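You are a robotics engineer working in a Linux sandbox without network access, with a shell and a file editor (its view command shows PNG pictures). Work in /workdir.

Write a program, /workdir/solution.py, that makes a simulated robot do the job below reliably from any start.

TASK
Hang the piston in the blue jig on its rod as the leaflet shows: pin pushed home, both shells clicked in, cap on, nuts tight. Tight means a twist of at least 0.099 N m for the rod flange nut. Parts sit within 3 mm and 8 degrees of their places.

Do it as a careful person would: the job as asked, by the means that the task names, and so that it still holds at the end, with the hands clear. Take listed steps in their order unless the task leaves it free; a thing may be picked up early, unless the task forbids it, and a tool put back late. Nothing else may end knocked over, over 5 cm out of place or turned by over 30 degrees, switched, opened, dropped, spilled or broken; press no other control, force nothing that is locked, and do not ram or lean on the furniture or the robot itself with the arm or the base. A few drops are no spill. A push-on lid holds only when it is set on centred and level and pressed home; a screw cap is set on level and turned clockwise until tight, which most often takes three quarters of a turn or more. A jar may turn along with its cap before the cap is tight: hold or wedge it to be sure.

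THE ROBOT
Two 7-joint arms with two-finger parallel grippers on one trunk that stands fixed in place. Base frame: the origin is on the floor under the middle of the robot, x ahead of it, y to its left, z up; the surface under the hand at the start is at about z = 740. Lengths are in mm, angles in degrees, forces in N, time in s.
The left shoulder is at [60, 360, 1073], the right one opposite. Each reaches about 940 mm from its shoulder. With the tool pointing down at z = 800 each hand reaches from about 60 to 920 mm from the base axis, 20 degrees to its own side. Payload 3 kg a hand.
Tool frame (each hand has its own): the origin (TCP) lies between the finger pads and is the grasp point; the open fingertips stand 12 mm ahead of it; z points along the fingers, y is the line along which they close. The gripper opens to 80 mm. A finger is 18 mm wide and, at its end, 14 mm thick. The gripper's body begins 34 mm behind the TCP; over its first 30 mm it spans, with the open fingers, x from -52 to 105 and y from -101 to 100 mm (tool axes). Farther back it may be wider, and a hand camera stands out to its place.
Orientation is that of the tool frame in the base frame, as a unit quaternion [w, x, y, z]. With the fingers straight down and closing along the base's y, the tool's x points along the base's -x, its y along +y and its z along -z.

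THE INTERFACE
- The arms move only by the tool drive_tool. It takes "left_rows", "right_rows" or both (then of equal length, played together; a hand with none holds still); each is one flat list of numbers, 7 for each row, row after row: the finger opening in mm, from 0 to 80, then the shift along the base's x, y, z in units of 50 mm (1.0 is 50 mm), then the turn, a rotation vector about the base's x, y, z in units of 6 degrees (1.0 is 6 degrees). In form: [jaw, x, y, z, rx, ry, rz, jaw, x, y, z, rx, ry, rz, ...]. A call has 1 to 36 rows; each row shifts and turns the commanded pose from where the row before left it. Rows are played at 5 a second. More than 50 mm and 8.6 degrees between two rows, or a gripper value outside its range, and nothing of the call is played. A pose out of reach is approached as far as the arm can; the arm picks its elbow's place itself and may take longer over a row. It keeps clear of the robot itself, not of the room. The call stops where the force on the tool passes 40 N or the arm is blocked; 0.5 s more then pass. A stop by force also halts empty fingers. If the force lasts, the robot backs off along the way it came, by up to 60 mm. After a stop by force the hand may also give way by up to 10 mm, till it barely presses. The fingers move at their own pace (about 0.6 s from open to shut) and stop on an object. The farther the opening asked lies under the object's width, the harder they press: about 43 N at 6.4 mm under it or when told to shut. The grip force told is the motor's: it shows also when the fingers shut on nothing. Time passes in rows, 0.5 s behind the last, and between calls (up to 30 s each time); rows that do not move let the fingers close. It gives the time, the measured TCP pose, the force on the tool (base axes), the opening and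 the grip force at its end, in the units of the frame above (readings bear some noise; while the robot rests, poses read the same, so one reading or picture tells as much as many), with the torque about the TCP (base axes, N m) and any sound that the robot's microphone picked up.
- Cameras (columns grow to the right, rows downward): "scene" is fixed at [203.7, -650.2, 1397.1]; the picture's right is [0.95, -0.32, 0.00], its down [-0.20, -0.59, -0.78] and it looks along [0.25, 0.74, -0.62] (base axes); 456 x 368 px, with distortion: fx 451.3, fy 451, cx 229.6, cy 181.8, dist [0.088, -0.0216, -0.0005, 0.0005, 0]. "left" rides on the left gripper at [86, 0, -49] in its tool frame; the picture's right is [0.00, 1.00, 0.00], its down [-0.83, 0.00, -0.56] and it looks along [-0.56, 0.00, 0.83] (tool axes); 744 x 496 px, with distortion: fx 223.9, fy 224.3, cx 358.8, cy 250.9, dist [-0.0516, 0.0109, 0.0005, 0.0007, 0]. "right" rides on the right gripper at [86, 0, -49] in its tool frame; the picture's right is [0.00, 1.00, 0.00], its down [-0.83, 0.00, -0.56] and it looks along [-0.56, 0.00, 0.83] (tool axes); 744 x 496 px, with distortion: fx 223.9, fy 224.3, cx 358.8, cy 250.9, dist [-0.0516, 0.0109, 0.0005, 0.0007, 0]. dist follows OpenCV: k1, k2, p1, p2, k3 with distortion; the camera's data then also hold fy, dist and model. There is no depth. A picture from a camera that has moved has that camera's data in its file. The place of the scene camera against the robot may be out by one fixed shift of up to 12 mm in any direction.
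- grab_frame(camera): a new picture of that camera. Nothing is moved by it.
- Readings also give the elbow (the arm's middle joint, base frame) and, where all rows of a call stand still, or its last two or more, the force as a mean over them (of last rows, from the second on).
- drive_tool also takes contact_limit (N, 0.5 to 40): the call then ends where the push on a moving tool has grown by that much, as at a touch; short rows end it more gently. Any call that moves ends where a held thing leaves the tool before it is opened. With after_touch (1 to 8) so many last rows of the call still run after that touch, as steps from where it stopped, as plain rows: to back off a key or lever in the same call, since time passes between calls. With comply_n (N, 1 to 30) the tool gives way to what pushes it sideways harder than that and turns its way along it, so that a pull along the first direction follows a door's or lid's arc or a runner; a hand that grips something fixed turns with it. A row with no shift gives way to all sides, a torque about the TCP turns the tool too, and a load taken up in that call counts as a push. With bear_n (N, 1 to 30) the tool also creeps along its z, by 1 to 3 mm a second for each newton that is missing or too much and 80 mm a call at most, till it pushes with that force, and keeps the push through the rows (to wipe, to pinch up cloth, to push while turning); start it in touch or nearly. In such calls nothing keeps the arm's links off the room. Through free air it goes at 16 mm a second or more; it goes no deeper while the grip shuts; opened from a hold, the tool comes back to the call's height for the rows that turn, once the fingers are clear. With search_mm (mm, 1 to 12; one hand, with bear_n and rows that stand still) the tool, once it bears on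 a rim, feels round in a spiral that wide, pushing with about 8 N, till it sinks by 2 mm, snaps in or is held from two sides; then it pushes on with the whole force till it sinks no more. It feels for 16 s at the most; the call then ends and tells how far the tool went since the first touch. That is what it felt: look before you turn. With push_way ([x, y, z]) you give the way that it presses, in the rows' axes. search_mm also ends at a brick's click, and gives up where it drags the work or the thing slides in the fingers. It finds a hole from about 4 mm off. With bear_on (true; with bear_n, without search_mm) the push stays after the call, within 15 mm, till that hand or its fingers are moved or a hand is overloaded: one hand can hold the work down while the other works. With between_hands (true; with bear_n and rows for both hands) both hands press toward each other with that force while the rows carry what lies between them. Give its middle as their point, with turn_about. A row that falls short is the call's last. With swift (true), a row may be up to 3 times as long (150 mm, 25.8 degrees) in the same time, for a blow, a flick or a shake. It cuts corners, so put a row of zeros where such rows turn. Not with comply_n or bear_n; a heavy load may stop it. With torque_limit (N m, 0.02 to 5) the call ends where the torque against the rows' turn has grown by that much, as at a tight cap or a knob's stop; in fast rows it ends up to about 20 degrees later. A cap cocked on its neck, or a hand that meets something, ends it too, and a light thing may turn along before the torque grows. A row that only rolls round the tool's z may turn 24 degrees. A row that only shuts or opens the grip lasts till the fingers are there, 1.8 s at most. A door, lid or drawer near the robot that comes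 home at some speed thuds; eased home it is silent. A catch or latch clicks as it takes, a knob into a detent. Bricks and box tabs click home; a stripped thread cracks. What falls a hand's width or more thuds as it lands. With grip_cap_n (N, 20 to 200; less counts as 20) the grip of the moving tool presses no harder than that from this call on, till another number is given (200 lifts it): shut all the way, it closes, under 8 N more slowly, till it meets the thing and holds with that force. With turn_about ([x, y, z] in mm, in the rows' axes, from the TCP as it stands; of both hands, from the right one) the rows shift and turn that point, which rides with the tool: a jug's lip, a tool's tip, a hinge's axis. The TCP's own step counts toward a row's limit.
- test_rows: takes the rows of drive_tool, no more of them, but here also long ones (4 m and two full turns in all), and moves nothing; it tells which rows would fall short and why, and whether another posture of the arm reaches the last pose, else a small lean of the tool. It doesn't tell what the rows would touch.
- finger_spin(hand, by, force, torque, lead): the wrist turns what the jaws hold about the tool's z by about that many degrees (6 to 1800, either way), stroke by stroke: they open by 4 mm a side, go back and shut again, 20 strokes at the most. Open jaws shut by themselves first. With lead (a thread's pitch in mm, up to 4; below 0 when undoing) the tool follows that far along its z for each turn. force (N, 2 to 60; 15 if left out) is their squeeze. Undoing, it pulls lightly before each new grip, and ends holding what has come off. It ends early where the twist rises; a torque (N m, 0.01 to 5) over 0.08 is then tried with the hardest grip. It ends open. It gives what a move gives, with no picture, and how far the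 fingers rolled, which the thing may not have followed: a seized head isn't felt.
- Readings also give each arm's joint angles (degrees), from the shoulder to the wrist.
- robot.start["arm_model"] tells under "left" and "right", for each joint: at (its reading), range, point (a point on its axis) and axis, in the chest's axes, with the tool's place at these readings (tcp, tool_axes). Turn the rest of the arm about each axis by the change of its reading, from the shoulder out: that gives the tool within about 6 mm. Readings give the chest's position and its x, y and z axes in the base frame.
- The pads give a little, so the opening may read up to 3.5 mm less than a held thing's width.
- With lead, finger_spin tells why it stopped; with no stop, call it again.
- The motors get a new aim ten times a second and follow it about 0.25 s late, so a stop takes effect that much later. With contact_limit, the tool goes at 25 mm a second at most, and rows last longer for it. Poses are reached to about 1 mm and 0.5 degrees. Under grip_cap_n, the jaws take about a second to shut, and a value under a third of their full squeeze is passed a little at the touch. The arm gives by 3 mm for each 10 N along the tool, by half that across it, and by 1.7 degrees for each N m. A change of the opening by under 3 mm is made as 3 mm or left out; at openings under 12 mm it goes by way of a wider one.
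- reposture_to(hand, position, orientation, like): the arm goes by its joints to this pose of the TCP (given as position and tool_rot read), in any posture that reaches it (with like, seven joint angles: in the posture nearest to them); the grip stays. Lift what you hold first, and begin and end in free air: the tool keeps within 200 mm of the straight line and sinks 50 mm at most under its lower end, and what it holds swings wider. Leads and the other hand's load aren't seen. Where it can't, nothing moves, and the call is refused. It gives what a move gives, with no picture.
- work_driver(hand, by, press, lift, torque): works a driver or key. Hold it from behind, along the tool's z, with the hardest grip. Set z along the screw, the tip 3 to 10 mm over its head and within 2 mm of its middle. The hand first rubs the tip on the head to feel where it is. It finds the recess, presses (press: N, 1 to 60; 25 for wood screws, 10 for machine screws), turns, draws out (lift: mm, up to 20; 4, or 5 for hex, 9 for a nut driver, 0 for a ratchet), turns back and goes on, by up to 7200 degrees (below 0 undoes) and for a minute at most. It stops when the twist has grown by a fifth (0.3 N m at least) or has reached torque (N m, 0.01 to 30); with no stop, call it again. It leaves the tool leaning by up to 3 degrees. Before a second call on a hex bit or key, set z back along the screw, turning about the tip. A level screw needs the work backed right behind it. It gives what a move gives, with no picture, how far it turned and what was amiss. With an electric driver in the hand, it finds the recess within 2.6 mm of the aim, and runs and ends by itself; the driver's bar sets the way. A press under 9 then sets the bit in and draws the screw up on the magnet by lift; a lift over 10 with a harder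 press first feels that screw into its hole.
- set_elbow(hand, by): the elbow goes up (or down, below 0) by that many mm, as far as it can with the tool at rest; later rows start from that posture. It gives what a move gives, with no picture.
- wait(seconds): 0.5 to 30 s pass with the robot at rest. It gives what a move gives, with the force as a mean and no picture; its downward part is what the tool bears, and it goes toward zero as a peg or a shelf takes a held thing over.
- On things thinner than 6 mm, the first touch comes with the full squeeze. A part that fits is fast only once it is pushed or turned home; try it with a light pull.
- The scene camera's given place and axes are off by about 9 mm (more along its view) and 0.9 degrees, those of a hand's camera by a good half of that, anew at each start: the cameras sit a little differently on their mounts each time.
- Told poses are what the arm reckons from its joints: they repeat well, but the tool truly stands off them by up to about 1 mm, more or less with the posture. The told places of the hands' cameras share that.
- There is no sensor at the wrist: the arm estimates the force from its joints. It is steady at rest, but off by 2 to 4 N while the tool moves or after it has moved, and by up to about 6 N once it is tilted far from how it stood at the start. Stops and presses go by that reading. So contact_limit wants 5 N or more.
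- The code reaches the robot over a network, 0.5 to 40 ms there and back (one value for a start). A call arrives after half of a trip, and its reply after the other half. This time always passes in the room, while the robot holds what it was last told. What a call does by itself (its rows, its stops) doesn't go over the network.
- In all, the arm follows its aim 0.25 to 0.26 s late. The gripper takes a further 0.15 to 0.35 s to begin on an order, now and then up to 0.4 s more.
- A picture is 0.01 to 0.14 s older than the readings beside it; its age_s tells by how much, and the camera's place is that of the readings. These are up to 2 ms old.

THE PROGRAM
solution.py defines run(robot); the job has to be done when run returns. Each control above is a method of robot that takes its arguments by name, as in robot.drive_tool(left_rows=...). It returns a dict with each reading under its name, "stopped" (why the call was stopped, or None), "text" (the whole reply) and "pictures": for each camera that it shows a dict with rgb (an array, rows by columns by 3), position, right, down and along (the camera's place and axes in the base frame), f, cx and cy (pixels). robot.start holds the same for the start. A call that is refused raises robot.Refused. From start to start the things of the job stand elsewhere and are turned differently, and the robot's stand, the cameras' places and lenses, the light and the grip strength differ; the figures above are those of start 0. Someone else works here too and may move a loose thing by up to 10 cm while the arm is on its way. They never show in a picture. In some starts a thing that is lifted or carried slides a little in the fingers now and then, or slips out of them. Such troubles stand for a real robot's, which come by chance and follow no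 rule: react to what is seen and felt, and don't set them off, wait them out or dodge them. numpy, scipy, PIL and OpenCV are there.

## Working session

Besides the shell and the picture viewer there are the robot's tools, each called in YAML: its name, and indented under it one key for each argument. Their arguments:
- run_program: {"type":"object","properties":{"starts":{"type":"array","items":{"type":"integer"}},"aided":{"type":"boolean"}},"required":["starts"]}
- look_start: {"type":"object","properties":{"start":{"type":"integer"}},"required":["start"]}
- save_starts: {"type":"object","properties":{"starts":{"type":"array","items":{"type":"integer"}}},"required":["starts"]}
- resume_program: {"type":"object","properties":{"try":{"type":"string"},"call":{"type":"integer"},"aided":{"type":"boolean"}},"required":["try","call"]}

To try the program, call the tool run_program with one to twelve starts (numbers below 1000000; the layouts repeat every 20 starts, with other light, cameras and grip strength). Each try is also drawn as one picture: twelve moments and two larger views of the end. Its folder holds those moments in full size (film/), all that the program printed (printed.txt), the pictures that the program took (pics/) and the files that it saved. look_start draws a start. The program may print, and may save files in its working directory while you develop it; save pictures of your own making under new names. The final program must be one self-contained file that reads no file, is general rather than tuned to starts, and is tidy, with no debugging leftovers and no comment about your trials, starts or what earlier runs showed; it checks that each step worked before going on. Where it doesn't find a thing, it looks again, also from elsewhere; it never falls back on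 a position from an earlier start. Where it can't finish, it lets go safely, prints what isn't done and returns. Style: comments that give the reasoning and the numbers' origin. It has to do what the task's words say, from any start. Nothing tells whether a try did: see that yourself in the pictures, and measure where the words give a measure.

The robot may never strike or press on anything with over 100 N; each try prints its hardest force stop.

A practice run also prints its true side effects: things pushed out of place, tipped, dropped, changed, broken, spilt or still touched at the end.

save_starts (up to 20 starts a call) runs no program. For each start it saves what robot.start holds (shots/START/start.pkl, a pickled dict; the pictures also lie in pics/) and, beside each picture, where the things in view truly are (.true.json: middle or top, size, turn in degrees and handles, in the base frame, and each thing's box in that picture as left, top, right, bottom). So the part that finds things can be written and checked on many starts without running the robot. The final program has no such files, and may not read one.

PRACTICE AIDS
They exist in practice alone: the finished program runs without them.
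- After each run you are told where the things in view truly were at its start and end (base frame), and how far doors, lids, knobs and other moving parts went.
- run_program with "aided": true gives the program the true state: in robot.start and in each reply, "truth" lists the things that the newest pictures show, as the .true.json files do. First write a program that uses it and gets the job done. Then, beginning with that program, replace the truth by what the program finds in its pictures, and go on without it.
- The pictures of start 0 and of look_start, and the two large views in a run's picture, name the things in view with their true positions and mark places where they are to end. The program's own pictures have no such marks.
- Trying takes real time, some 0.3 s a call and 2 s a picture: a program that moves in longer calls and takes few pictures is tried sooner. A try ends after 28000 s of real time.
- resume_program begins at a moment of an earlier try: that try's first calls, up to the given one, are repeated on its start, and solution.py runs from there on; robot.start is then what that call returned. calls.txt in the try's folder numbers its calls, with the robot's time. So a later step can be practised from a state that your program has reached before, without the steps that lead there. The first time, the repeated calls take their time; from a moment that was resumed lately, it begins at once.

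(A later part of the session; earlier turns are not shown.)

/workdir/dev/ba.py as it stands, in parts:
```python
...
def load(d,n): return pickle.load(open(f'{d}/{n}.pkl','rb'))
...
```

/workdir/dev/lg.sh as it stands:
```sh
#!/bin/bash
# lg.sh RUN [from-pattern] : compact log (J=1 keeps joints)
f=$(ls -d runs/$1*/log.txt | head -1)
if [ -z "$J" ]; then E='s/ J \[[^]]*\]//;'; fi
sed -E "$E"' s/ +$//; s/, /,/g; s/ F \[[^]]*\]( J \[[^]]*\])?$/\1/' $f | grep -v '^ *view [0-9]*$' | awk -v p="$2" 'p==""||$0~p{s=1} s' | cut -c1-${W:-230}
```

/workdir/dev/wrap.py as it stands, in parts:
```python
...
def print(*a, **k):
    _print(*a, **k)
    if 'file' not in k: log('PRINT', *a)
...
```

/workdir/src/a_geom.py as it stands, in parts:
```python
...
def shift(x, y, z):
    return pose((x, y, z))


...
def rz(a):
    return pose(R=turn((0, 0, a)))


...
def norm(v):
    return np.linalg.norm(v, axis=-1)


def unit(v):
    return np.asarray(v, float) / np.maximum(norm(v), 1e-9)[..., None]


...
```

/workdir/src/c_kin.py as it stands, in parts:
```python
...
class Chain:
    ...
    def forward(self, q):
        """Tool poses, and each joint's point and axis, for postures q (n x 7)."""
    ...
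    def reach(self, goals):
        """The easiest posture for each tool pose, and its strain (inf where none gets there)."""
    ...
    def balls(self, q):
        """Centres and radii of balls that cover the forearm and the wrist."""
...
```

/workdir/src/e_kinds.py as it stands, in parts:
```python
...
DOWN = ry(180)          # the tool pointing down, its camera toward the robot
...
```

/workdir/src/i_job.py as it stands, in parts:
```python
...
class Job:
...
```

```bash
cd /workdir && J=1 W=260 dev/lg.sh 025_start4 | head -45
```

```text
=== look_over
 #1 t1 l drive [658.1,191.0,1080.3] w 80.0 J [12,12,5,101,-1,66,16]
 #3 t2 r drive [574.2,-215.5,1080.6] w 80.0 J [11,-3,4,120,0,62,16]
 #5 t5 r repos [199.6,-559.8,1059.9] w 80.0 J [-37,-63,-16,167,-15,75,-41]
 #6 t7 r drive [200.8,-560.4,960.2] w 80.0 J [-5,-83,-61,174,-60,86,-10]
 #7 t8 l drive [583.8,80.6,1094.9] w 80.0 J [17,19,10,87,6,91,26]
 SURVEY
  #9 t10 l drive [701.0,46.9,943.3] w 80.0 J [20,53,8,54,2,91,25]
  #11 t12 l drive [700.7,196.2,944.6] w 80.0 J [9,40,5,76,2,83,13]
  #13 t14 l repos [721.9,151.3,944.8] w 80.0 J [18,44,4,70,-15,83,-34]
  #15 t16 l drive [669.9,13.2,949.8] w 80.0 J [28,39,10,80,-32,72,-60]
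  #17 t18 l repos [764.0,63.2,971.6] w 80.0 J [19,47,6,63,-4,70,-5]
  #19 t20 l drive [764.1,63.9,1059.8] w 80.0 J [20,46,6,52,-4,82,-6]
  #20 t23 l repos [481.9,311.7,1060.0] w 80.0 J [2,-19,7,140,-6,62,0]
  #21 t25 l repos [199.3,560.0,1060.0] w 80.0 J [-37,-63,-16,167,-15,75,-41]
  #22 t26 l drive [194.9,561.3,997.0] w 80.0 F [1.1,-2.8,0.1] J [-26,-66,-35,174,-34,71,-28]  stopped in row 3 (left hand): the arm was blocked; the commanded pose is now the measured one {'the left forearm leant on something,up to 96 N': '','hardest press of 
PRINT Setback: the left arm was stopped (stopped in row 3 (left hand): the arm was blocked; the commanded pose is now the)
RECOVER
=== look_over
 #23 t27 l drive [193.9,562.2,996.8] w 80.0 F [0.3,-0.8,0.4] J [-26,-66,-35,174,-34,71,-28]  stopped in row 1 (left hand): the arm was blocked (forearm on something outside); the commanded pose is now the measured one {'the left forearm leant on something,up t
PRINT Setback: the left arm was stopped (stopped in row 1 (left hand): the arm was blocked (forearm on something outside))
RECOVER
=== look_over
 #24 t28 l drive [193.8,562.2,996.8] w 80.0 F [0.3,-0.4,0.4] J [-26,-66,-35,174,-34,71,-28]   {'the left forearm leant on something,up to 21 N': '','hardest press of base,trunk or arm so far': '74 N'}
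 #26 t30 r drive [200.1,-559.9,959.4] w 80.0 F [1.7,-0.8,0.9] J [-4,-84,-61,174,-60,87,-10]   {'the left forearm leant on something,up to 21 N': '','hardest press of base,trunk or arm so far': '74 N'}
 #28 t32 l drive [193.0,563.6,1017.3] w 80.0 F [-0.5,0.0,-0.9] J [-28,-66,-30,172,-29,73,-31]  stopped in row 2 (left hand): the arm was blocked (forearm on something outside); the commanded pose is now the measured one {'the left forearm leant on something,up
PRINT Setback: the left arm was stopped (stopped in row 2 (left hand): the arm was blocked (forearm on something outside))
RECOVER
=== look_over
 #29 t33 l drive [193.0,563.7,1017.4] w 80.0 F [-0.4,0.2,-0.9] J [-28,-66,-30,172,-29,73,-31]   {'hardest press of base,trunk or arm so far': '74 N'}
 #31 t35 r drive [200.9,-559.9,958.7] w 80.0 F [1.1,1.0,1.0] J [-4,-84,-62,174,-61,88,-9]   {'hardest press of base,trunk or arm so far': '74 N'}
 #33 t36 l drive [193.2,563.4,1042.7] w 80.0 F [1.9,0.0,-1.0] J [-27,-67,-28,169,-27,77,-31]   {'hardest press of base,trunk or arm so far': '74 N'}
 #34 t38 l repos [209.6,557.7,1051.0] w 80.0 F [0.3,-0.5,-1.3] J [-28,-63,-22,167,-22,76,-29] like [3,-32,5,149,-1,74,17] stopped (left hand): the arm was blocked; the commanded pose is now the measured one {'the left forearm leant on something,up to 36 N': ''
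 HOP FAILED to [584.1,80.0,1094.5] tilt 20 yaw -0
 #35 t39 l repos [241.2,545.2,1063.2] w 80.0 F [-1.2,0.4,-0.7] J [-24,-59,-18,165,-18,74,-24] like [10,-28,13,145,7,63,18] stopped (left hand): the arm was blocked; the commanded pose is now the measured one {'the left forearm leant on something,up to 43 N': '
 HOP FAILED to [420.0,200.0,1080.0] tilt 0 yaw -0
PRINT Setback: there is no clear way for the left arm
=== stand_back
 RECOVER
 #36 t42 l drive [205.6,561.8,996.4] w 80.0 F [0.3,-1.6,-0.5] J [-29,-60,-28,174,-28,66,-28]  stopped in row 3 (left hand): the arm was blocked (forearm on something outside); the commanded pose is now the measured one {'the left forearm leant on something,up 
PRINT Setback: the left arm was stopped (stopped in row 3 (left hand): the arm was blocked (forearm on something outside))
RECOVER
=== stand_back
 RECOVER
 #37 t43 l drive [201.3,563.2,995.4] w 80.0 F [0.4,-0.2,-0.7] J [-26,-62,-31,174,-32,68,-25]  stopped in row 1 (left hand): the arm was blocked; the commanded pose is now the measured one {'the left forearm leant on something,up to 82 N': '','hardest press of 
```

View /workdir/runs/025_start4/film.png

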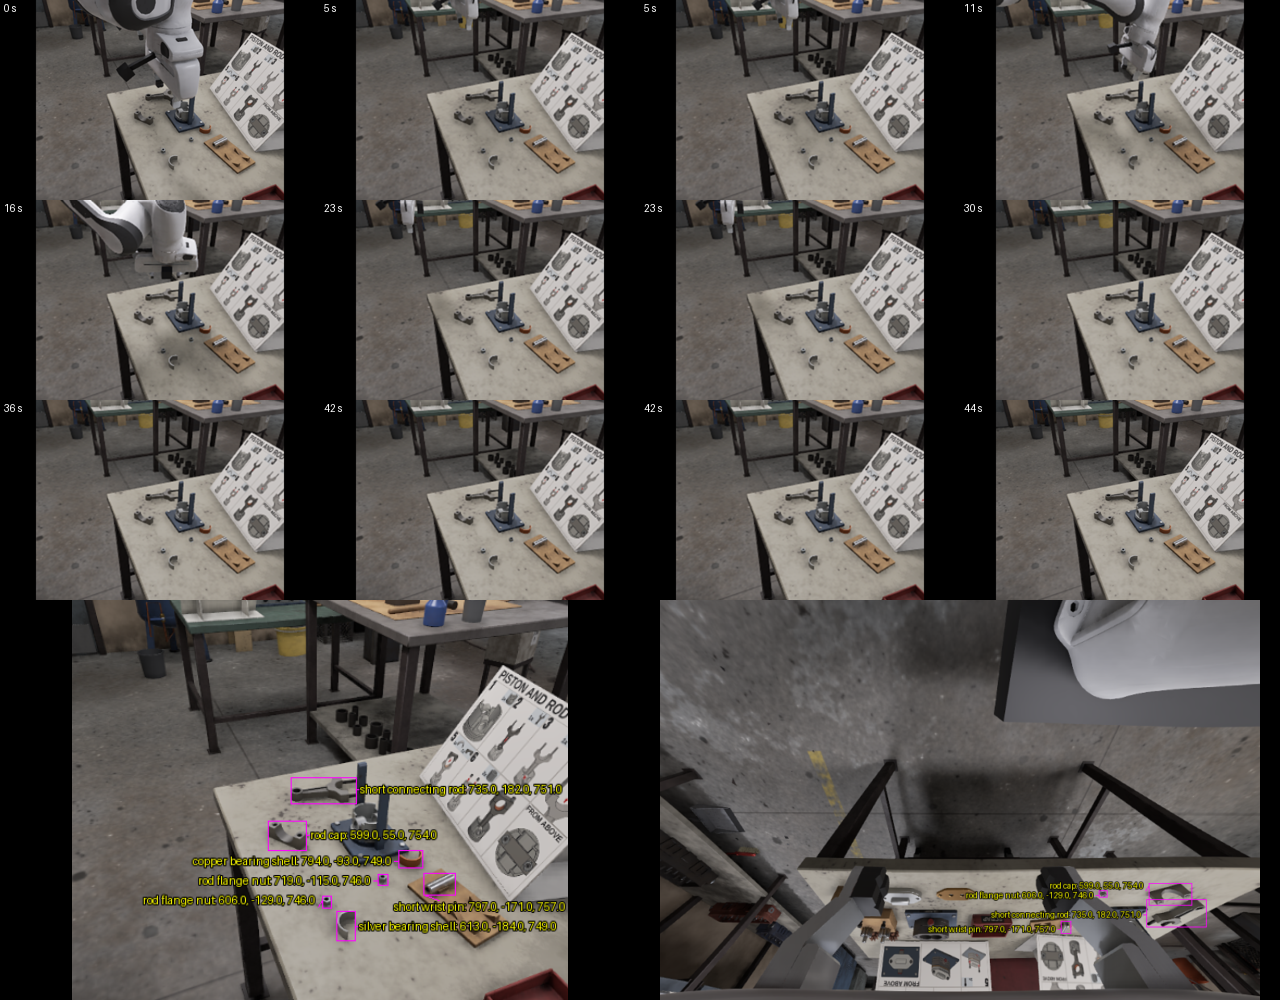

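```bash
cd /workdir && cat > /tmp/t.py <<'E'
exec(open('/workdir/dev/common.py').read())
st=pickle.load(open('/workdir/shots/0/start.pkl','rb'))
class R: start=st
j=Job(R()); a=j.hands.arms[1]; eye=np.array([204,-650,1397.])
for p in ((280,520,1100),(300,620,980),(300,690,980),(340,680,960),(250,720,1000),(380,620,960)):
  for yaw in (0,-50):
    q,c=a.chain.reach((shift(p[0],-p[1],p[2])@rz(yaw)@DOWN)[None]); C,r=a.chain.balls(q)
    vis=[]
    for t in ((450,0,850),(750,0,850),(450,100,900)):
        d=unit(np.array(t)-eye); v=C[0]-eye; vis.append((norm(v-(v@d)[:,None]*d)-r).min())
    print(p,yaw,q[0].round(),c.round(1),'elbow',a.chain.forward(q)[1][0,3].round(),'free of sight line',np.round(vis),'cam',(norm(C[0]-eye)-r).min().round())
E
python3 /tmp/t.py; W=200 dev/lg.sh 025_start14 | head -150
```

```text
(280, 520, 1100) 0 [-18. -56. -14. 159. -12.  77. -24.] [0.4] elbow [-153. -311. 1316.] free of sight line [-24. -24. -18.] cam 82.0
(280, 520, 1100) -50 [-21. -55. -12. 159. -10.  76.  24.] [0.4] elbow [-146. -298. 1319.] free of sight line [-24. -24. -18.] cam 85.0
(300, 620, 980) 0 [-14. -32. -35. 160. -24.  50. -29.] [0.5] elbow [ -59. -380. 1377.] free of sight line [53. 59. 63.] cam 143.0
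(300, 620, 980) -50 [-18. -31. -31. 160. -20.  49.  18.] [0.5] elbow [ -49. -369. 1381.] free of sight line [49. 59. 59.] cam 144.0
(300, 690, 980) 0 [-24. -19. -31. 151. -13.  46. -44.] [0.2] elbow [  11. -384. 1395.] free of sight line [46. 74. 48.] cam 123.0
(300, 690, 980) -50 [-22. -19. -32. 151. -14.  46.   7.] [0.2] elbow [   8. -386. 1394.] free of sight line [47. 75. 50.] cam 123.0
(340, 680, 960) 0 [-22. -12. -27. 149.  -8.  42. -43.] [0.2] elbow [  49. -397. 1397.] free of sight line [14. 57. 21.] cam 123.0
(340, 680, 960) -50 [-23. -12. -27. 149.  -8.  42.   7.] [0.2] elbow [  50. -396. 1397.] free of sight line [14. 57. 21.] cam 123.0
(250, 720, 1000) 0 [-28. -23. -35. 150. -16.  50. -50.] [0.2] elbow [ -14. -374. 1391.] free of sight line [67. 90. 75.] cam 115.0
(250, 720, 1000) -50 [-25. -23. -37. 150. -18.  51.   2.] [0.2] elbow [ -20. -378. 1389.] free of sight line [69. 92. 77.] cam 116.0
(380, 620, 960) 0 [-17. -14. -23. 152.  -8.  42. -33.] [0.2] elbow [  46. -390. 1398.] free of sight line [-1. 41.  3.] cam 142.0
(380, 620, 960) -50 [-17. -14. -23. 152.  -8.  42.  17.] [0.2] elbow [  46. -390. 1398.] free of sight line [-1. 41.  3.] cam 142.0
=== look_over
 #1 t1 l drive [536.0,268.8,1080.2] w 80.1
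 #3 t3 r drive [590.5,-253.1,1079.9] w 80.1
 #5 t6 r repos [200.3,-559.8,1059.3] w 80.1
 #6 t7 r drive [200.1,-560.5,960.0] w 80.1
 #7 t9 l repos [583.8,80.0,1094.5] w 80.1
 SURVEY
  #9 t12 l repos [454.7,49.6,944.3] w 80.1
  #11 t14 l drive [455.1,200.1,945.0] w 80.1
  #13 t17 l repos [553.0,155.1,944.4] w 80.1
  #15 t19 l drive [500.8,16.3,949.4] w 80.1
  #17 t21 l repos [555.4,67.4,971.5] w 80.1
  #19 t22 l drive [555.2,67.6,1060.6] w 80.1
  #20 t25 l repos [199.5,559.7,1059.8] w 80.1
  #21 t27 l drive [199.6,559.9,960.0] w 80.1
  #22 t28 r drive [200.1,-559.5,1019.5] w 80.1
  #23 t30 r repos [328.0,-334.9,1019.7] w 80.1
  #24 t32 r repos [455.4,-109.7,1019.9] w 80.1
  #25 t33 r drive [455.2,-109.8,944.4] w 80.1
  #27 t35 r drive [455.0,-260.2,944.9] w 80.1
  #29 t36 r repos [552.6,-214.1,944.4] w 80.1
  #31 t39 r drive [500.6,-76.0,949.3] w 80.1
  #33 t41 r repos [556.0,-126.9,970.7] w 80.1
 calibrate True jig [500.3,0.0,740.0] piston [500.6,-0.3,782.2] 0.67 0.53 mounts [array([-2.3, 0.9,11.3, 0. , 0.1, 0.1]),array([ 4.7,-4.2, 0. , 0. ,-0.3,-0.2])]
 fixtures [('leaflet','[663.2,77.5,736.8]',0.7),('tray','[530.6,-429.3,738.7]',0.65),('board','[440.4,-188.7,739.4]',0.59)] (cpu 12s)
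 locate rod half (260,360): [500.8,199.8,751.0] up [-1.0,0.0,0.0] score 0.60  TRUE-est [0.2,0.2,0.0] tilt 90 yaw -154.0 (cpu 3s)
 locate cap half (260,360): [585.5,94.9,754.0] up [-0.0,0.0,-1.0] score 0.61  TRUE-est [-0.5,0.1,-0.0] tilt 0 yaw 100.0 (cpu 9s)
 locate pin half (260,360): [433.8,-149.2,756.4] up [-0.0,0.0,1.0] score 0.42  TRUE-est [-0.8,-0.8,0.6] tilt 90 yaw -81.0 (cpu 12s)
 locate copper shell half (260,360): [352.5,-26.4,749.0] up [-1.0,-0.0,0.0] score 0.71  TRUE-est [-0.5,0.4,0.0] tilt 90 yaw 176.0 (cpu 9s)
 locate silver shell half (260,360): [594.1,-18.6,749.0] up [-1.0,-0.0,-0.0] score 0.53  TRUE-est [0.9,0.6,0.0] tilt 90 yaw -6.0 (cpu 9s)
 locate first nut half (260,360): [500.1,-73.2,746.0] up [0.0,0.0,1.0] score 0.49  TRUE-est [-0.1,0.2,0.0] tilt 0 yaw -171.0 (cpu 6s)
 locate second nut half (260,360): [568.5,-124.3,746.0] up [-0.0,-0.0,1.0] score 0.42  TRUE-est [-0.5,0.3,0.0] tilt 0 yaw -69.0 (cpu 18s)
=== fit_rod
 APPROACH rod to_go [13.3]
  #35 t72 r drive [555.9,-126.7,970.7] w 40.9
  #36 t74 r repos [539.5,-15.1,942.0] w 40.9
  #37 t76 r repos [522.1,96.6,912.6] w 40.9
  #38 t78 r repos [505.8,207.7,883.9] w 40.9
  #39 t79 r drive [505.3,208.1,809.3] w 40.9
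  #41 t81 r drive [509.7,202.9,798.7] w 40.9
  locate rod half (25,25): [498.9,200.0,751.0] up [-1.0,0.0,0.0] score 0.62  TRUE-est [2.1,-0.0,-0.0] tilt 90 yaw -154.0
 PICK rod right grip 2 open 41 cost 12.5 [494.7,198.5,755.8] tilt 18 yaw -161
  #43 t83 r drive [507.3,203.0,798.5] w 40.9
  #44 t86 r drive{'contact_limit': 8.0} [494.2,198.4,755.2] w 40.9
  #45 t87 r drive [494.2,198.5,755.2] w 22.8
  #46 t88 r drive [493.7,198.4,800.4] w 22.8
 CHOSE to fit the rod: right #0 cost 3.2 [496.4,-0.3,844.7] tilt 72 yaw -180
 #47 t90 r drive [494.2,197.8,1000.1] w 22.8
 #48 t92 r repos [496.1,100.7,1000.5] w 22.8
 #49 t95 r repos [497.7,2.1,1001.0] w 22.8
 #50 t96 r drive [497.7,2.4,921.2] w 22.8
 #52 t97 r drive [497.3,2.4,935.3] w 22.8
 #53 t99 r repos [497.0,-0.3,935.6] w 22.8
 #54 t100 r drive [496.8,0.1,885.9] w 22.8
 refit rod held score 0.66 moved [1.7,-0.0,-0.1] [0.1,-0.4,-0.1] at [500.5,0.3,892.1] TRUE-est [1.5,-0.3,1.9] tilt 0 yaw 0.0
 refit piston  score 0.60 moved [-1.6,0.0,-0.0] [-0.0,-0.0,0.2] at [498.9,-0.2,778.2] TRUE-est [1.1,0.2,0.8] tilt 0 yaw -180.0
 #56 t103 r drive [494.5,0.1,884.2] w 22.8
 #57 t104 r drive{'contact_limit': 8.0} [494.5,-0.5,874.9] w 22.8
 #58 t106 r drive{'contact_limit': 6} [494.5,-0.6,867.2] w 22.8
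 #59 t109 r drive{'contact_limit': 8.0} [494.5,-0.4,842.6] w 22.8 F [1.1,-0.3,-4.3]  stopped in row 12 (right hand): the force on the t
 #60 t110 r drive [494.7,-0.3,843.0] w 30.4
 #61 t111 r drive [451.1,-0.8,856.2] w 30.4
 refit rod  score 0.61 moved [0.3,-0.3,-1.6] [-0.0,-0.1,0.0] at [499.4,-0.6,849.0] TRUE-est [0.6,0.6,2.0] tilt 0 yaw 0.0
=== fit_pin
 APPROACH pin to_go [13.1 11.5]
  #63 t114 l drive [200.0,560.5,960.4] w 42.0
  #64 t116 r drive [451.9,-0.9,1056.6] w 30.4
  #65 t118 r repos [325.8,-280.8,1056.8] w 30.4
  #66 t121 r repos [199.6,-560.2,1056.2] w 30.4
  #67 t122 r drive [199.6,-558.7,960.2] w 30.4
  #68 t123 l drive [199.7,559.9,1015.4] w 42.0
  #69 t126 l repos [300.3,185.7,1014.6] w 42.0
  #70 t129 l repos [400.6,-187.7,1014.3] w 42.0
  #71 t130 l drive [401.0,-187.7,814.8] w 42.0
  #73 t132 l repos [383.9,-156.7,804.5] w 42.0
  locate pin half (25,25): [434.2,-149.2,756.4] up [-0.0,0.0,1.0] score 0.42  TRUE-est [-1.2,-0.8,0.6] tilt 90 yaw -81.0
 PICK pin left grip 0 open 42 cost 14.8 [404.6,-153.9,764.4] tilt 27 yaw 9
  #75 t134 l drive [384.0,-157.1,804.8] w 42.0
  #76 t137 l drive{'contact_limit': 8.0} [404.4,-153.5,765.0] w 42.0
  #77 t139 l drive [404.6,-153.4,764.9] w 16.4
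  #78 t140 l drive [404.6,-152.8,810.1] w 16.4
 CHOSE to fit the pin: left #1 cost 2.3 [448.1,-2.7,790.4] tilt 31 yaw -7
 #79 t141 l drive [410.6,-28.5,800.9] w 16.4
 #81 t143 l drive [410.2,-28.2,841.3] w 16.4
 #82 t144 l repos [399.2,-2.9,840.3] w 16.4
 #83 t145 l drive [399.4,-3.1,790.4] w 16.4
 refit pin held score 0.51 moved [0.0,-0.1,-1.2] [0.0,0.1,0.0] at [429.5,-0.7,783.2] TRUE-est [-0.5,-0.3,-0.2] tilt 90 yaw -89.0
 refit piston  score 0.38 moved [0.3,0.2,0.2] [0.0,0.0,-0.8] at [499.2,-0.0,778.4] TRUE-est [0.8,0.0,0.6] tilt 0 yaw -180.0
 #85 t147 l drive [400.1,-0.9,789.9] w 16.4
 #86 t148 l drive{'contact_limit': 8.0} [408.7,-0.7,789.5] w 16.4
 #87 t150 l drive{'contact_limit': 6} [417.4,-1.1,789.7] w 16.4
 #88 t153 l drive{'contact_limit': 8.0} [434.5,-1.2,789.7] w 16.4 F [0.2,-1.6,-0.5]  stopped in row 10 (left hand): the force on the to
 #89 t154 l drive{'contact_limit': 8.0} [409.2,0.6,789.3] w 16.4
 #90 t157 l drive{'contact_limit': 6} [417.4,0.0,789.5] w 16.4
 #91 t160 l drive{'contact_limit': 8.0} [449.1,-0.4,790.3] w 16.4
 #92 t162 l drive [449.2,-0.4,790.3] w 24.5
 #93 t163 l drive [428.9,-9.4,828.0] w 24.5
 CHOSE to push the pin: left #1 cost 4.0 [452.7,-20.1,789.3] tilt 27 yaw -1
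 #94 t164 l drive [428.9,-9.6,827.8] w 28.3
 #95 t165 l drive [429.0,-9.4,848.9] w 28.3
 #96 t166 l repos [425.5,-42.4,848.9] w 28.3
 #97 t167 l drive [425.3,-41.9,799.3] w 28.3
 #99 t168 l drive [425.2,-42.8,839.7] w 28.3
 #100 t170 l repos [417.4,-19.7,839.0] w 28.3
 #101 t171 l drive [417.6,-20.2,789.2] w 28.3
 refit piston  score 0.51 moved [1.0,0.5,0.6] [0.0,0.0,-0.8] at [500.2,0.5,779.0] TRUE-est [-0.2,-0.5,0.0] tilt 0 yaw 178.0
 #103 t172 l drive [418.1,-18.8,790.0] w 28.3
 #104 t177 l drive{'contact_limit': 12} [459.2,-19.0,789.7] w 28.3 F [-3.2,-1.7,-1.0]  stopped in row 23 (left hand): the force on the to
 #105 t178 l drive [419.3,-17.5,790.0] w 28.3
=== fit_copper
 APPROACH copper shell to_go [24.5 14.  27.5]
  #106 t180 l drive [419.0,-18.0,790.0] w 58.4
  #107 t182 l drive [418.0,-18.2,965.2] w 58.4
  #108 t182 l repos [418.0,-18.2,965.2] w 58.4 F [0.3,-2.2,-1.5] like [88,10,-37,123,-7,62,0]   refused: it found no way there; nothing moved
  HOP FAILED to [360.6,-23.7,814.0] tilt 0 yaw -161
  #109 t185 l repos [419.4,91.1,1022.8] w 58.4
  #110 t188 l repos [419.9,200.1,1080.3] w 58.4
  #111 t190 l repos [390.1,88.0,1009.4] w 58.4
  #112 t192 l repos [360.7,-23.3,939.0] w 58.4
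  #113 t193 l drive [360.5,-24.1,814.7] w 58.4
  #115 t195 l drive [360.4,-29.8,804.2] w 58.4
  locate copper shell half (25,25): NONE TRUE-est [-52.5,-10.6,0.0] tilt 90 yaw 176.0 (cpu 5s)
  locate copper shell half (130,130): [301.9,-36.4,749.0] up [-1.0,0.0,-0.0] score 0.36  TRUE-est [-1.9,-0.6,0.0] tilt 90 yaw 176.0 (cpu 11s)
  #117 t213 l drive [360.4,-29.4,878.6] w 58.4
  #118 t215 l repos [329.9,-30.0,879.3] w 58.4
  #119 t216 l drive [329.6,-29.1,811.9] w 58.4
  #121 t218 l drive [328.1,-49.2,801.6] w 58.4
  locate copper shell half (25,25): [300.9,-37.1,749.0] up [-1.0,0.0,-0.0] score 0.74  TRUE-est [-0.9,0.1,-0.0] tilt 90 yaw 176.0
 PICK copper shell left grip 15 open 58 cost 25.1 [309.6,-40.9,761.0] tilt 25 yaw 156
  #123 t219 l drive [327.3,-48.5,801.7] w 58.4
  #124 t222 l drive{'contact_limit': 8.0} [309.2,-41.3,761.2] w 58.4
  #125 t224 l drive [309.2,-41.3,761.3] w 43.4
  #126 t225 l drive [309.0,-41.0,805.9] w 43.4
 PUT DOWN copper shell
  drop cost 14.2 at [332.8,-27.9,764.0] tool tilt 49 yaw -140 up [0.0,0.19,0.98]
  #127 t228 l repos [316.9,-38.3,808.3] w 43.4
  #128 t230 l repos [323.0,-35.9,810.1] w 43.4
  refit copper shell held score 0.78 moved [-1.8,0.1,0.6] [0.3,0.5,-0.2] at [330.1,-30.0,796.3] TRUE-est [-0.1,-0.0,1.7] tilt 16 yaw -140.0
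  #130 t232 l drive [323.9,-34.9,793.8] w 43.4
  #131 t234 l drive{'contact_limit': 8.0} [323.6,-35.5,771.4] w 43.4
  #132 t236 l drive{'contact_limit': 8.0} [323.5,-35.5,766.2] w 43.4 F [0.4,-1.2,0.3]  stopped in row 8 (left hand): the force on the too
  #133 t237 l drive [323.5,-35.4,766.2] w 51.4
  #134 t238 l drive [298.1,-57.0,795.7] w 51.4
 APPROACH copper shell to_go [24.5 14.  27.5]
  #135 t239 l drive [298.1,-57.0,795.5] w 31.1
  #136 t240 l drive [297.6,-57.3,821.0] w 31.1
  #137 t243 l repos [321.5,-28.7,826.4] w 31.1
  #139 t245 l drive [324.4,-22.9,816.4] w 31.1
  locate copper shell half (25,25): [325.5,-31.3,750.9] up [0.0,0.17,0.99] score 0.71  TRUE-est [0.5,0.3,0.1] tilt 11 yaw -140.0
 PICK copper shell left grip 3 open 31 cost 13.2 [311.0,-13.8,764.6] tilt 1 yaw -50
```

```bash
cd /workdir && W=200 dev/lg.sh 025_start14 | tail -n +151 | grep -vE '^ *#[0-9]+ t[0-9]+ . (repos|drive) \[[^]]*\] w [0-9.]+$'
```

```text
  #142 t249 l drive{'contact_limit': 8.0} [310.3,-13.6,765.4] w 31.1
 CHOSE to fit the copper shell: left #1 cost 3.6 [499.2,20.2,906.3] tilt 11 yaw -90
 refit copper shell held score 0.67 moved [0.2,0.4,0.0] [-0.0,-1.2,-0.3] at [499.6,-0.3,941.0] TRUE-est [-0.6,-0.7,-0.0] tilt 2 yaw -178.0
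 refit rod  score 0.59 moved [2.1,1.0,1.1] [0.1,0.2,-1.1] at [501.4,0.4,850.1] TRUE-est [-0.4,0.6,0.9] tilt 0 yaw -1.0
 #151 t260 l drive{'contact_limit': 8.0} [501.3,20.7,951.3] w 16.8
 #152 t263 l drive{'contact_limit': 6} [501.8,20.6,943.0] w 16.8
 #153 t266 l drive{'contact_limit': 8.0} [501.6,21.2,907.3] w 16.8
 CHOSE to press the copper shell: left #2 cost 2.8 [503.9,0.4,897.2] tilt 45 yaw -1
 refit rod  score 0.60 moved [-0.4,0.2,0.3] [-0.3,0.3,-0.3] at [500.8,0.4,850.4] TRUE-est [0.2,0.6,0.6] tilt 0 yaw -1.0
 #165 t285 l drive{'contact_limit': 12} [504.2,-0.4,895.3] w 0.0 F [0.6,-0.3,1.7]  stopped in row 28 (left hand): the force on the to
 #166 t287 l drive{'contact_limit': 22} [504.6,-0.4,894.1] w 0.0 F [0.4,0.0,3.1]  stopped in row 7 (left hand): the force on the too {'heard': 'snap'}
=== fit_silver
 APPROACH silver shell to_go [24.5 14.  27.5]
  locate silver shell half (25,25): [593.4,-18.9,749.0] up [-1.0,0.0,-0.0] score 0.44  TRUE-est [1.6,0.9,0.0] tilt 90 yaw -6.0
 PICK silver shell right grip 49 open 20 cost 41.7 [584.6,-35.3,759.0] tilt 0 yaw -161
  #181 t313 r drive{'contact_limit': 8.0} [585.2,-35.6,759.8] w 19.6
 PUT DOWN silver shell
  drop cost 24.8 at [601.5,-222.6,749.0] tool tilt 0 yaw 170 up [-1.0,0.0,0.0]
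  refit silver shell held score 0.67 moved [-0.6,0.5,0.2] [0.2,2.0,-0.0] at [608.3,-230.7,794.6] TRUE-est [3.7,0.7,1.4] tilt 93 yaw 179.0
  #187 t321 r drive{'contact_limit': 8.0} [599.3,-243.4,765.1] w 2.8
  #188 t323 r drive{'contact_limit': 8.0} [599.5,-243.6,759.5] w 2.8
 APPROACH silver shell to_go [24.5 14.  27.5]
  locate silver shell half (25,25): [611.1,-229.8,749.0] up [-1.0,0.0,0.0] score 0.49  TRUE-est [1.9,-0.2,0.0] tilt 90 yaw -15.0
 PICK silver shell right grip 6 open 58 cost 23.3 [602.4,-223.9,762.0] tilt 48 yaw 146
  #200 t341 r drive{'contact_limit': 8.0} [602.2,-223.6,761.8] w 58.4
 PUT DOWN silver shell
  drop cost 14.1 at [607.3,-248.9,764.0] tool tilt 26 yaw 160 up [0.0,0.19,0.98]
  refit silver shell held score 0.59 moved [0.4,0.1,2.6] [-0.0,-2.2,-0.0] at [607.6,-249.5,795.3] TRUE-est [3.4,-0.5,0.7] tilt 15 yaw -20.0
  #209 t353 r drive{'contact_limit': 8.0} [620.6,-253.9,773.8] w 43.4
  #210 t355 r drive{'contact_limit': 8.0} [620.9,-253.6,768.8] w 43.4
 APPROACH silver shell to_go [24.5 14.  27.5]
  locate silver shell half (25,25): [616.5,-250.8,755.3] up [0.05,-0.59,0.81] score 0.53 LEAN TRUE-est [-0.5,-3.2,-4.3] tilt 11 yaw -20.0 (cpu 4s)
  locate silver shell half (25,25): [613.3,-259.2,751.4] up [-0.0,0.33,0.94] score 0.51  TRUE-est [2.7,5.2,-0.4] tilt 11 yaw -20.0
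  locate silver shell half (25,25): [614.2,-255.6,750.8] up [0.0,0.11,0.99] score 0.44  TRUE-est [1.8,1.6,0.2] tilt 11 yaw -20.0
 PICK silver shell right grip 0 open 31 cost 12.5 [622.0,-233.8,765.9] tilt 6 yaw 71
  #235 t392 r drive{'contact_limit': 8.0} [621.7,-233.9,766.6] w 31.1
 CHOSE to fit the silver shell: right #1 cost 3.8 [606.3,98.7,781.6] tilt 0 yaw 10
 refit silver shell held score 0.41 moved [-4.8,-0.2,-3.6] [0.1,1.8,-0.1] at [589.8,95.2,794.7] TRUE-est [-0.8,-1.2,-3.7] tilt 18 yaw -78.0
 refit cap  score 0.52 moved [-0.1,-0.3,-0.3] [-0.0,0.0,-0.7] at [585.4,94.7,753.7] TRUE-est [-0.4,0.3,0.3] tilt 0 yaw 100.0
 #246 t408 r drive{'contact_limit': 8.0} [601.6,97.4,796.0] w 17.1
 #247 t410 r drive{'contact_limit': 6} [601.5,97.3,788.1] w 17.1
 #248 t412 r drive{'contact_limit': 8.0} [602.3,97.7,779.6] w 17.1
 CHOSE to press the silver shell: left #1 cost 3.1 [585.4,94.7,765.5] tilt 0 yaw -171
 refit cap  score 0.28 moved [-0.9,0.4,0.6] [-0.0,0.0,0.6] at [584.5,95.0,754.3] TRUE-est [-2.5,-0.0,-0.3] tilt 0 yaw 101.0
PRINT Setback: the work is not as it was left
RECOVER
=== fit_silver
 LOOK_AROUND
 locate cap half (150,150): [582.0,94.6,754.0] up [-0.0,0.0,-1.0] score 0.44  TRUE-est [0.0,0.4,-0.0] tilt 0 yaw 101.0 (cpu 16s)
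 CHOSE to press the silver shell: left #2 cost 3.0 [581.5,97.0,771.6] tilt 45 yaw 101
 refit cap  score 0.57 moved [0.0,0.2,-0.2] [-0.0,-0.0,0.3] at [582.0,94.8,753.8] TRUE-est [0.0,0.2,0.2] tilt 0 yaw 101.0
 #288 t488 l drive{'contact_limit': 12} [582.0,97.4,768.1] w 0.0 F [0.1,0.4,2.9]  stopped in row 28 (left hand): the force on the to
 #289 t490 l drive{'contact_limit': 22} [582.4,97.7,766.7] w 0.0 F [0.0,1.4,2.8]  stopped in row 8 (left hand): the force on the too
 #290 t492 l drive{'contact_limit': 30} [582.6,98.1,766.3] w 0.0 F [-1.1,1.8,6.0]  stopped in row 9 (left hand): the force on the too
 #291 t495 l drive{'contact_limit': 38} [583.6,97.8,765.7] w 0.0 F [0.5,-0.6,5.4]  stopped in row 9 (left hand): the force on the tool passed its limit at 45 N (the readings are from after the stop); 
 #292 t496 l drive [583.7,98.0,767.5] w 0.0 F [1.2,1.2,4.9]  stopped in row 2 (left hand): the force on the tool passed its limit at 40 N (the readings are from after the stop); the commanded pose is 
PRINT Setback: the left arm was stopped (stopped in row 2 (left hand): the force on the tool passed its limit at 40 N (th)
RECOVER
=== fit_silver
 CHOSE to press the silver shell: left #0 cost 4.7 [582.0,94.8,765.6] tilt 0 yaw -168
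 refit cap  score 0.49 moved [1.6,0.0,0.6] [-0.0,-0.0,-0.4] at [583.6,94.8,754.4] TRUE-est [0.4,0.2,-0.4] tilt 0 yaw 101.0
 #301 t513 l drive{'contact_limit': 12} [583.9,94.9,762.2] w 0.0 F [-0.1,-0.1,0.3]  stopped in row 29 (left hand): the force on the to
 #302 t514 l drive{'contact_limit': 22} [584.1,94.9,762.1] w 0.0 F [0.3,-0.6,1.0]  stopped in row 6 (left hand): the force on the too
 #303 t516 l drive{'contact_limit': 30} [584.2,95.0,762.1] w 0.0 F [0.8,-0.5,1.7]  stopped in row 8 (left hand): the force on the too
 #304 t519 l drive{'contact_limit': 38} [585.7,94.3,762.4] w 0.0 F [-0.4,0.4,5.9]  stopped in row 9 (left hand): the force on the tool passed its limit at 45 N (the readings are from after the stop); 
PRINT Setback: the silver shell did not click
RECOVER
=== fit_silver
 LOOK_AROUND
 locate silver shell half (150,150): NONE TRUE-est [3.6,-0.7,0.8] tilt 22 yaw -79.0 (cpu 13s)
 SURVEY
 fixtures [('leaflet','[663.3,77.7,736.4]',0.74),('tray','[530.3,-428.9,738.6]',0.64),('board','[440.3,-186.3,739.7]',0.59)] (cpu 14s)
 locate silver shell half (260,360): NONE TRUE-est [108.7,144.0,17.0] tilt 22 yaw -79.0 (cpu 53s)
PRINT Setback: the silver shell was not found
=== stand_back
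 RECOVER
PRINT Not done: click the silver shell into the cap; put the cap on; tighten the first nut; turn the piston square again; tighten the second nut; turn the piston square again
PRINT calls 356 views 71 time 628 cpu 236
```

```bash
cd /workdir && ls runs/025_start14/ | grep '^s' | tr '\n' ' '; cat dev/snap.py
```

```text
s013_loc_cap.pkl s013_loc_copper_shell.pkl s013_loc_first_nut.pkl s013_loc_pin.pkl s013_loc_rod.pkl s013_loc_second_nut.pkl s013_loc_silver_shell.pkl s015_loc_rod.pkl s017_refit_piston.pkl s017_refit_rod_held.pkl s018_refit_rod.pkl s020_loc_pin.pkl s022_refit_pin_held.pkl s022_refit_piston.pkl s024_refit_piston.pkl s026_loc_copper_shell.pkl s028_loc_copper_shell.pkl s029_refit_copper_shell_held.pkl s031_loc_copper_shell.pkl s033_refit_copper_shell_held.pkl s033_refit_rod.pkl s035_refit_rod.pkl s037_loc_silver_shell.pkl s038_refit_silver_shell_held.pkl s040_loc_silver_shell.pkl s041_refit_silver_shell_held.pkl s043_loc_silver_shell.pkl s045_loc_silver_shell.pkl s047_loc_silver_shell.pkl s049_refit_cap.pkl s049_refit_silver_shell_held.pkl s051_refit_cap.pkl s054_loc_cap.pkl s056_refit_cap.pkl s058_refit_cap.pkl s061_loc_silver_shell.pkl s071_loc_silver_shell.pkl solution.py # snap.py RUN pat [pat..]: overlay of the fitted bodies on the snapshot's views
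exec(open('/workdir/dev/common.py').read())
items=[]
for pat in sys.argv[2:]:
    vs,bs,os_=rsnap(sys.argv[1],pat)
    items+=[(v,bs[:1],f'{pat} v{v.n}',os_) for v in vs[-3:]]
draw(items,cols=min(3,len(items)),size=(520,440))
```

```bash
cd /workdir && python3 dev/snap.py 025_start14 043_loc 047_loc 049_refit_silver 051_refit_cap 056_refit_cap
```

```text
(no output)
```

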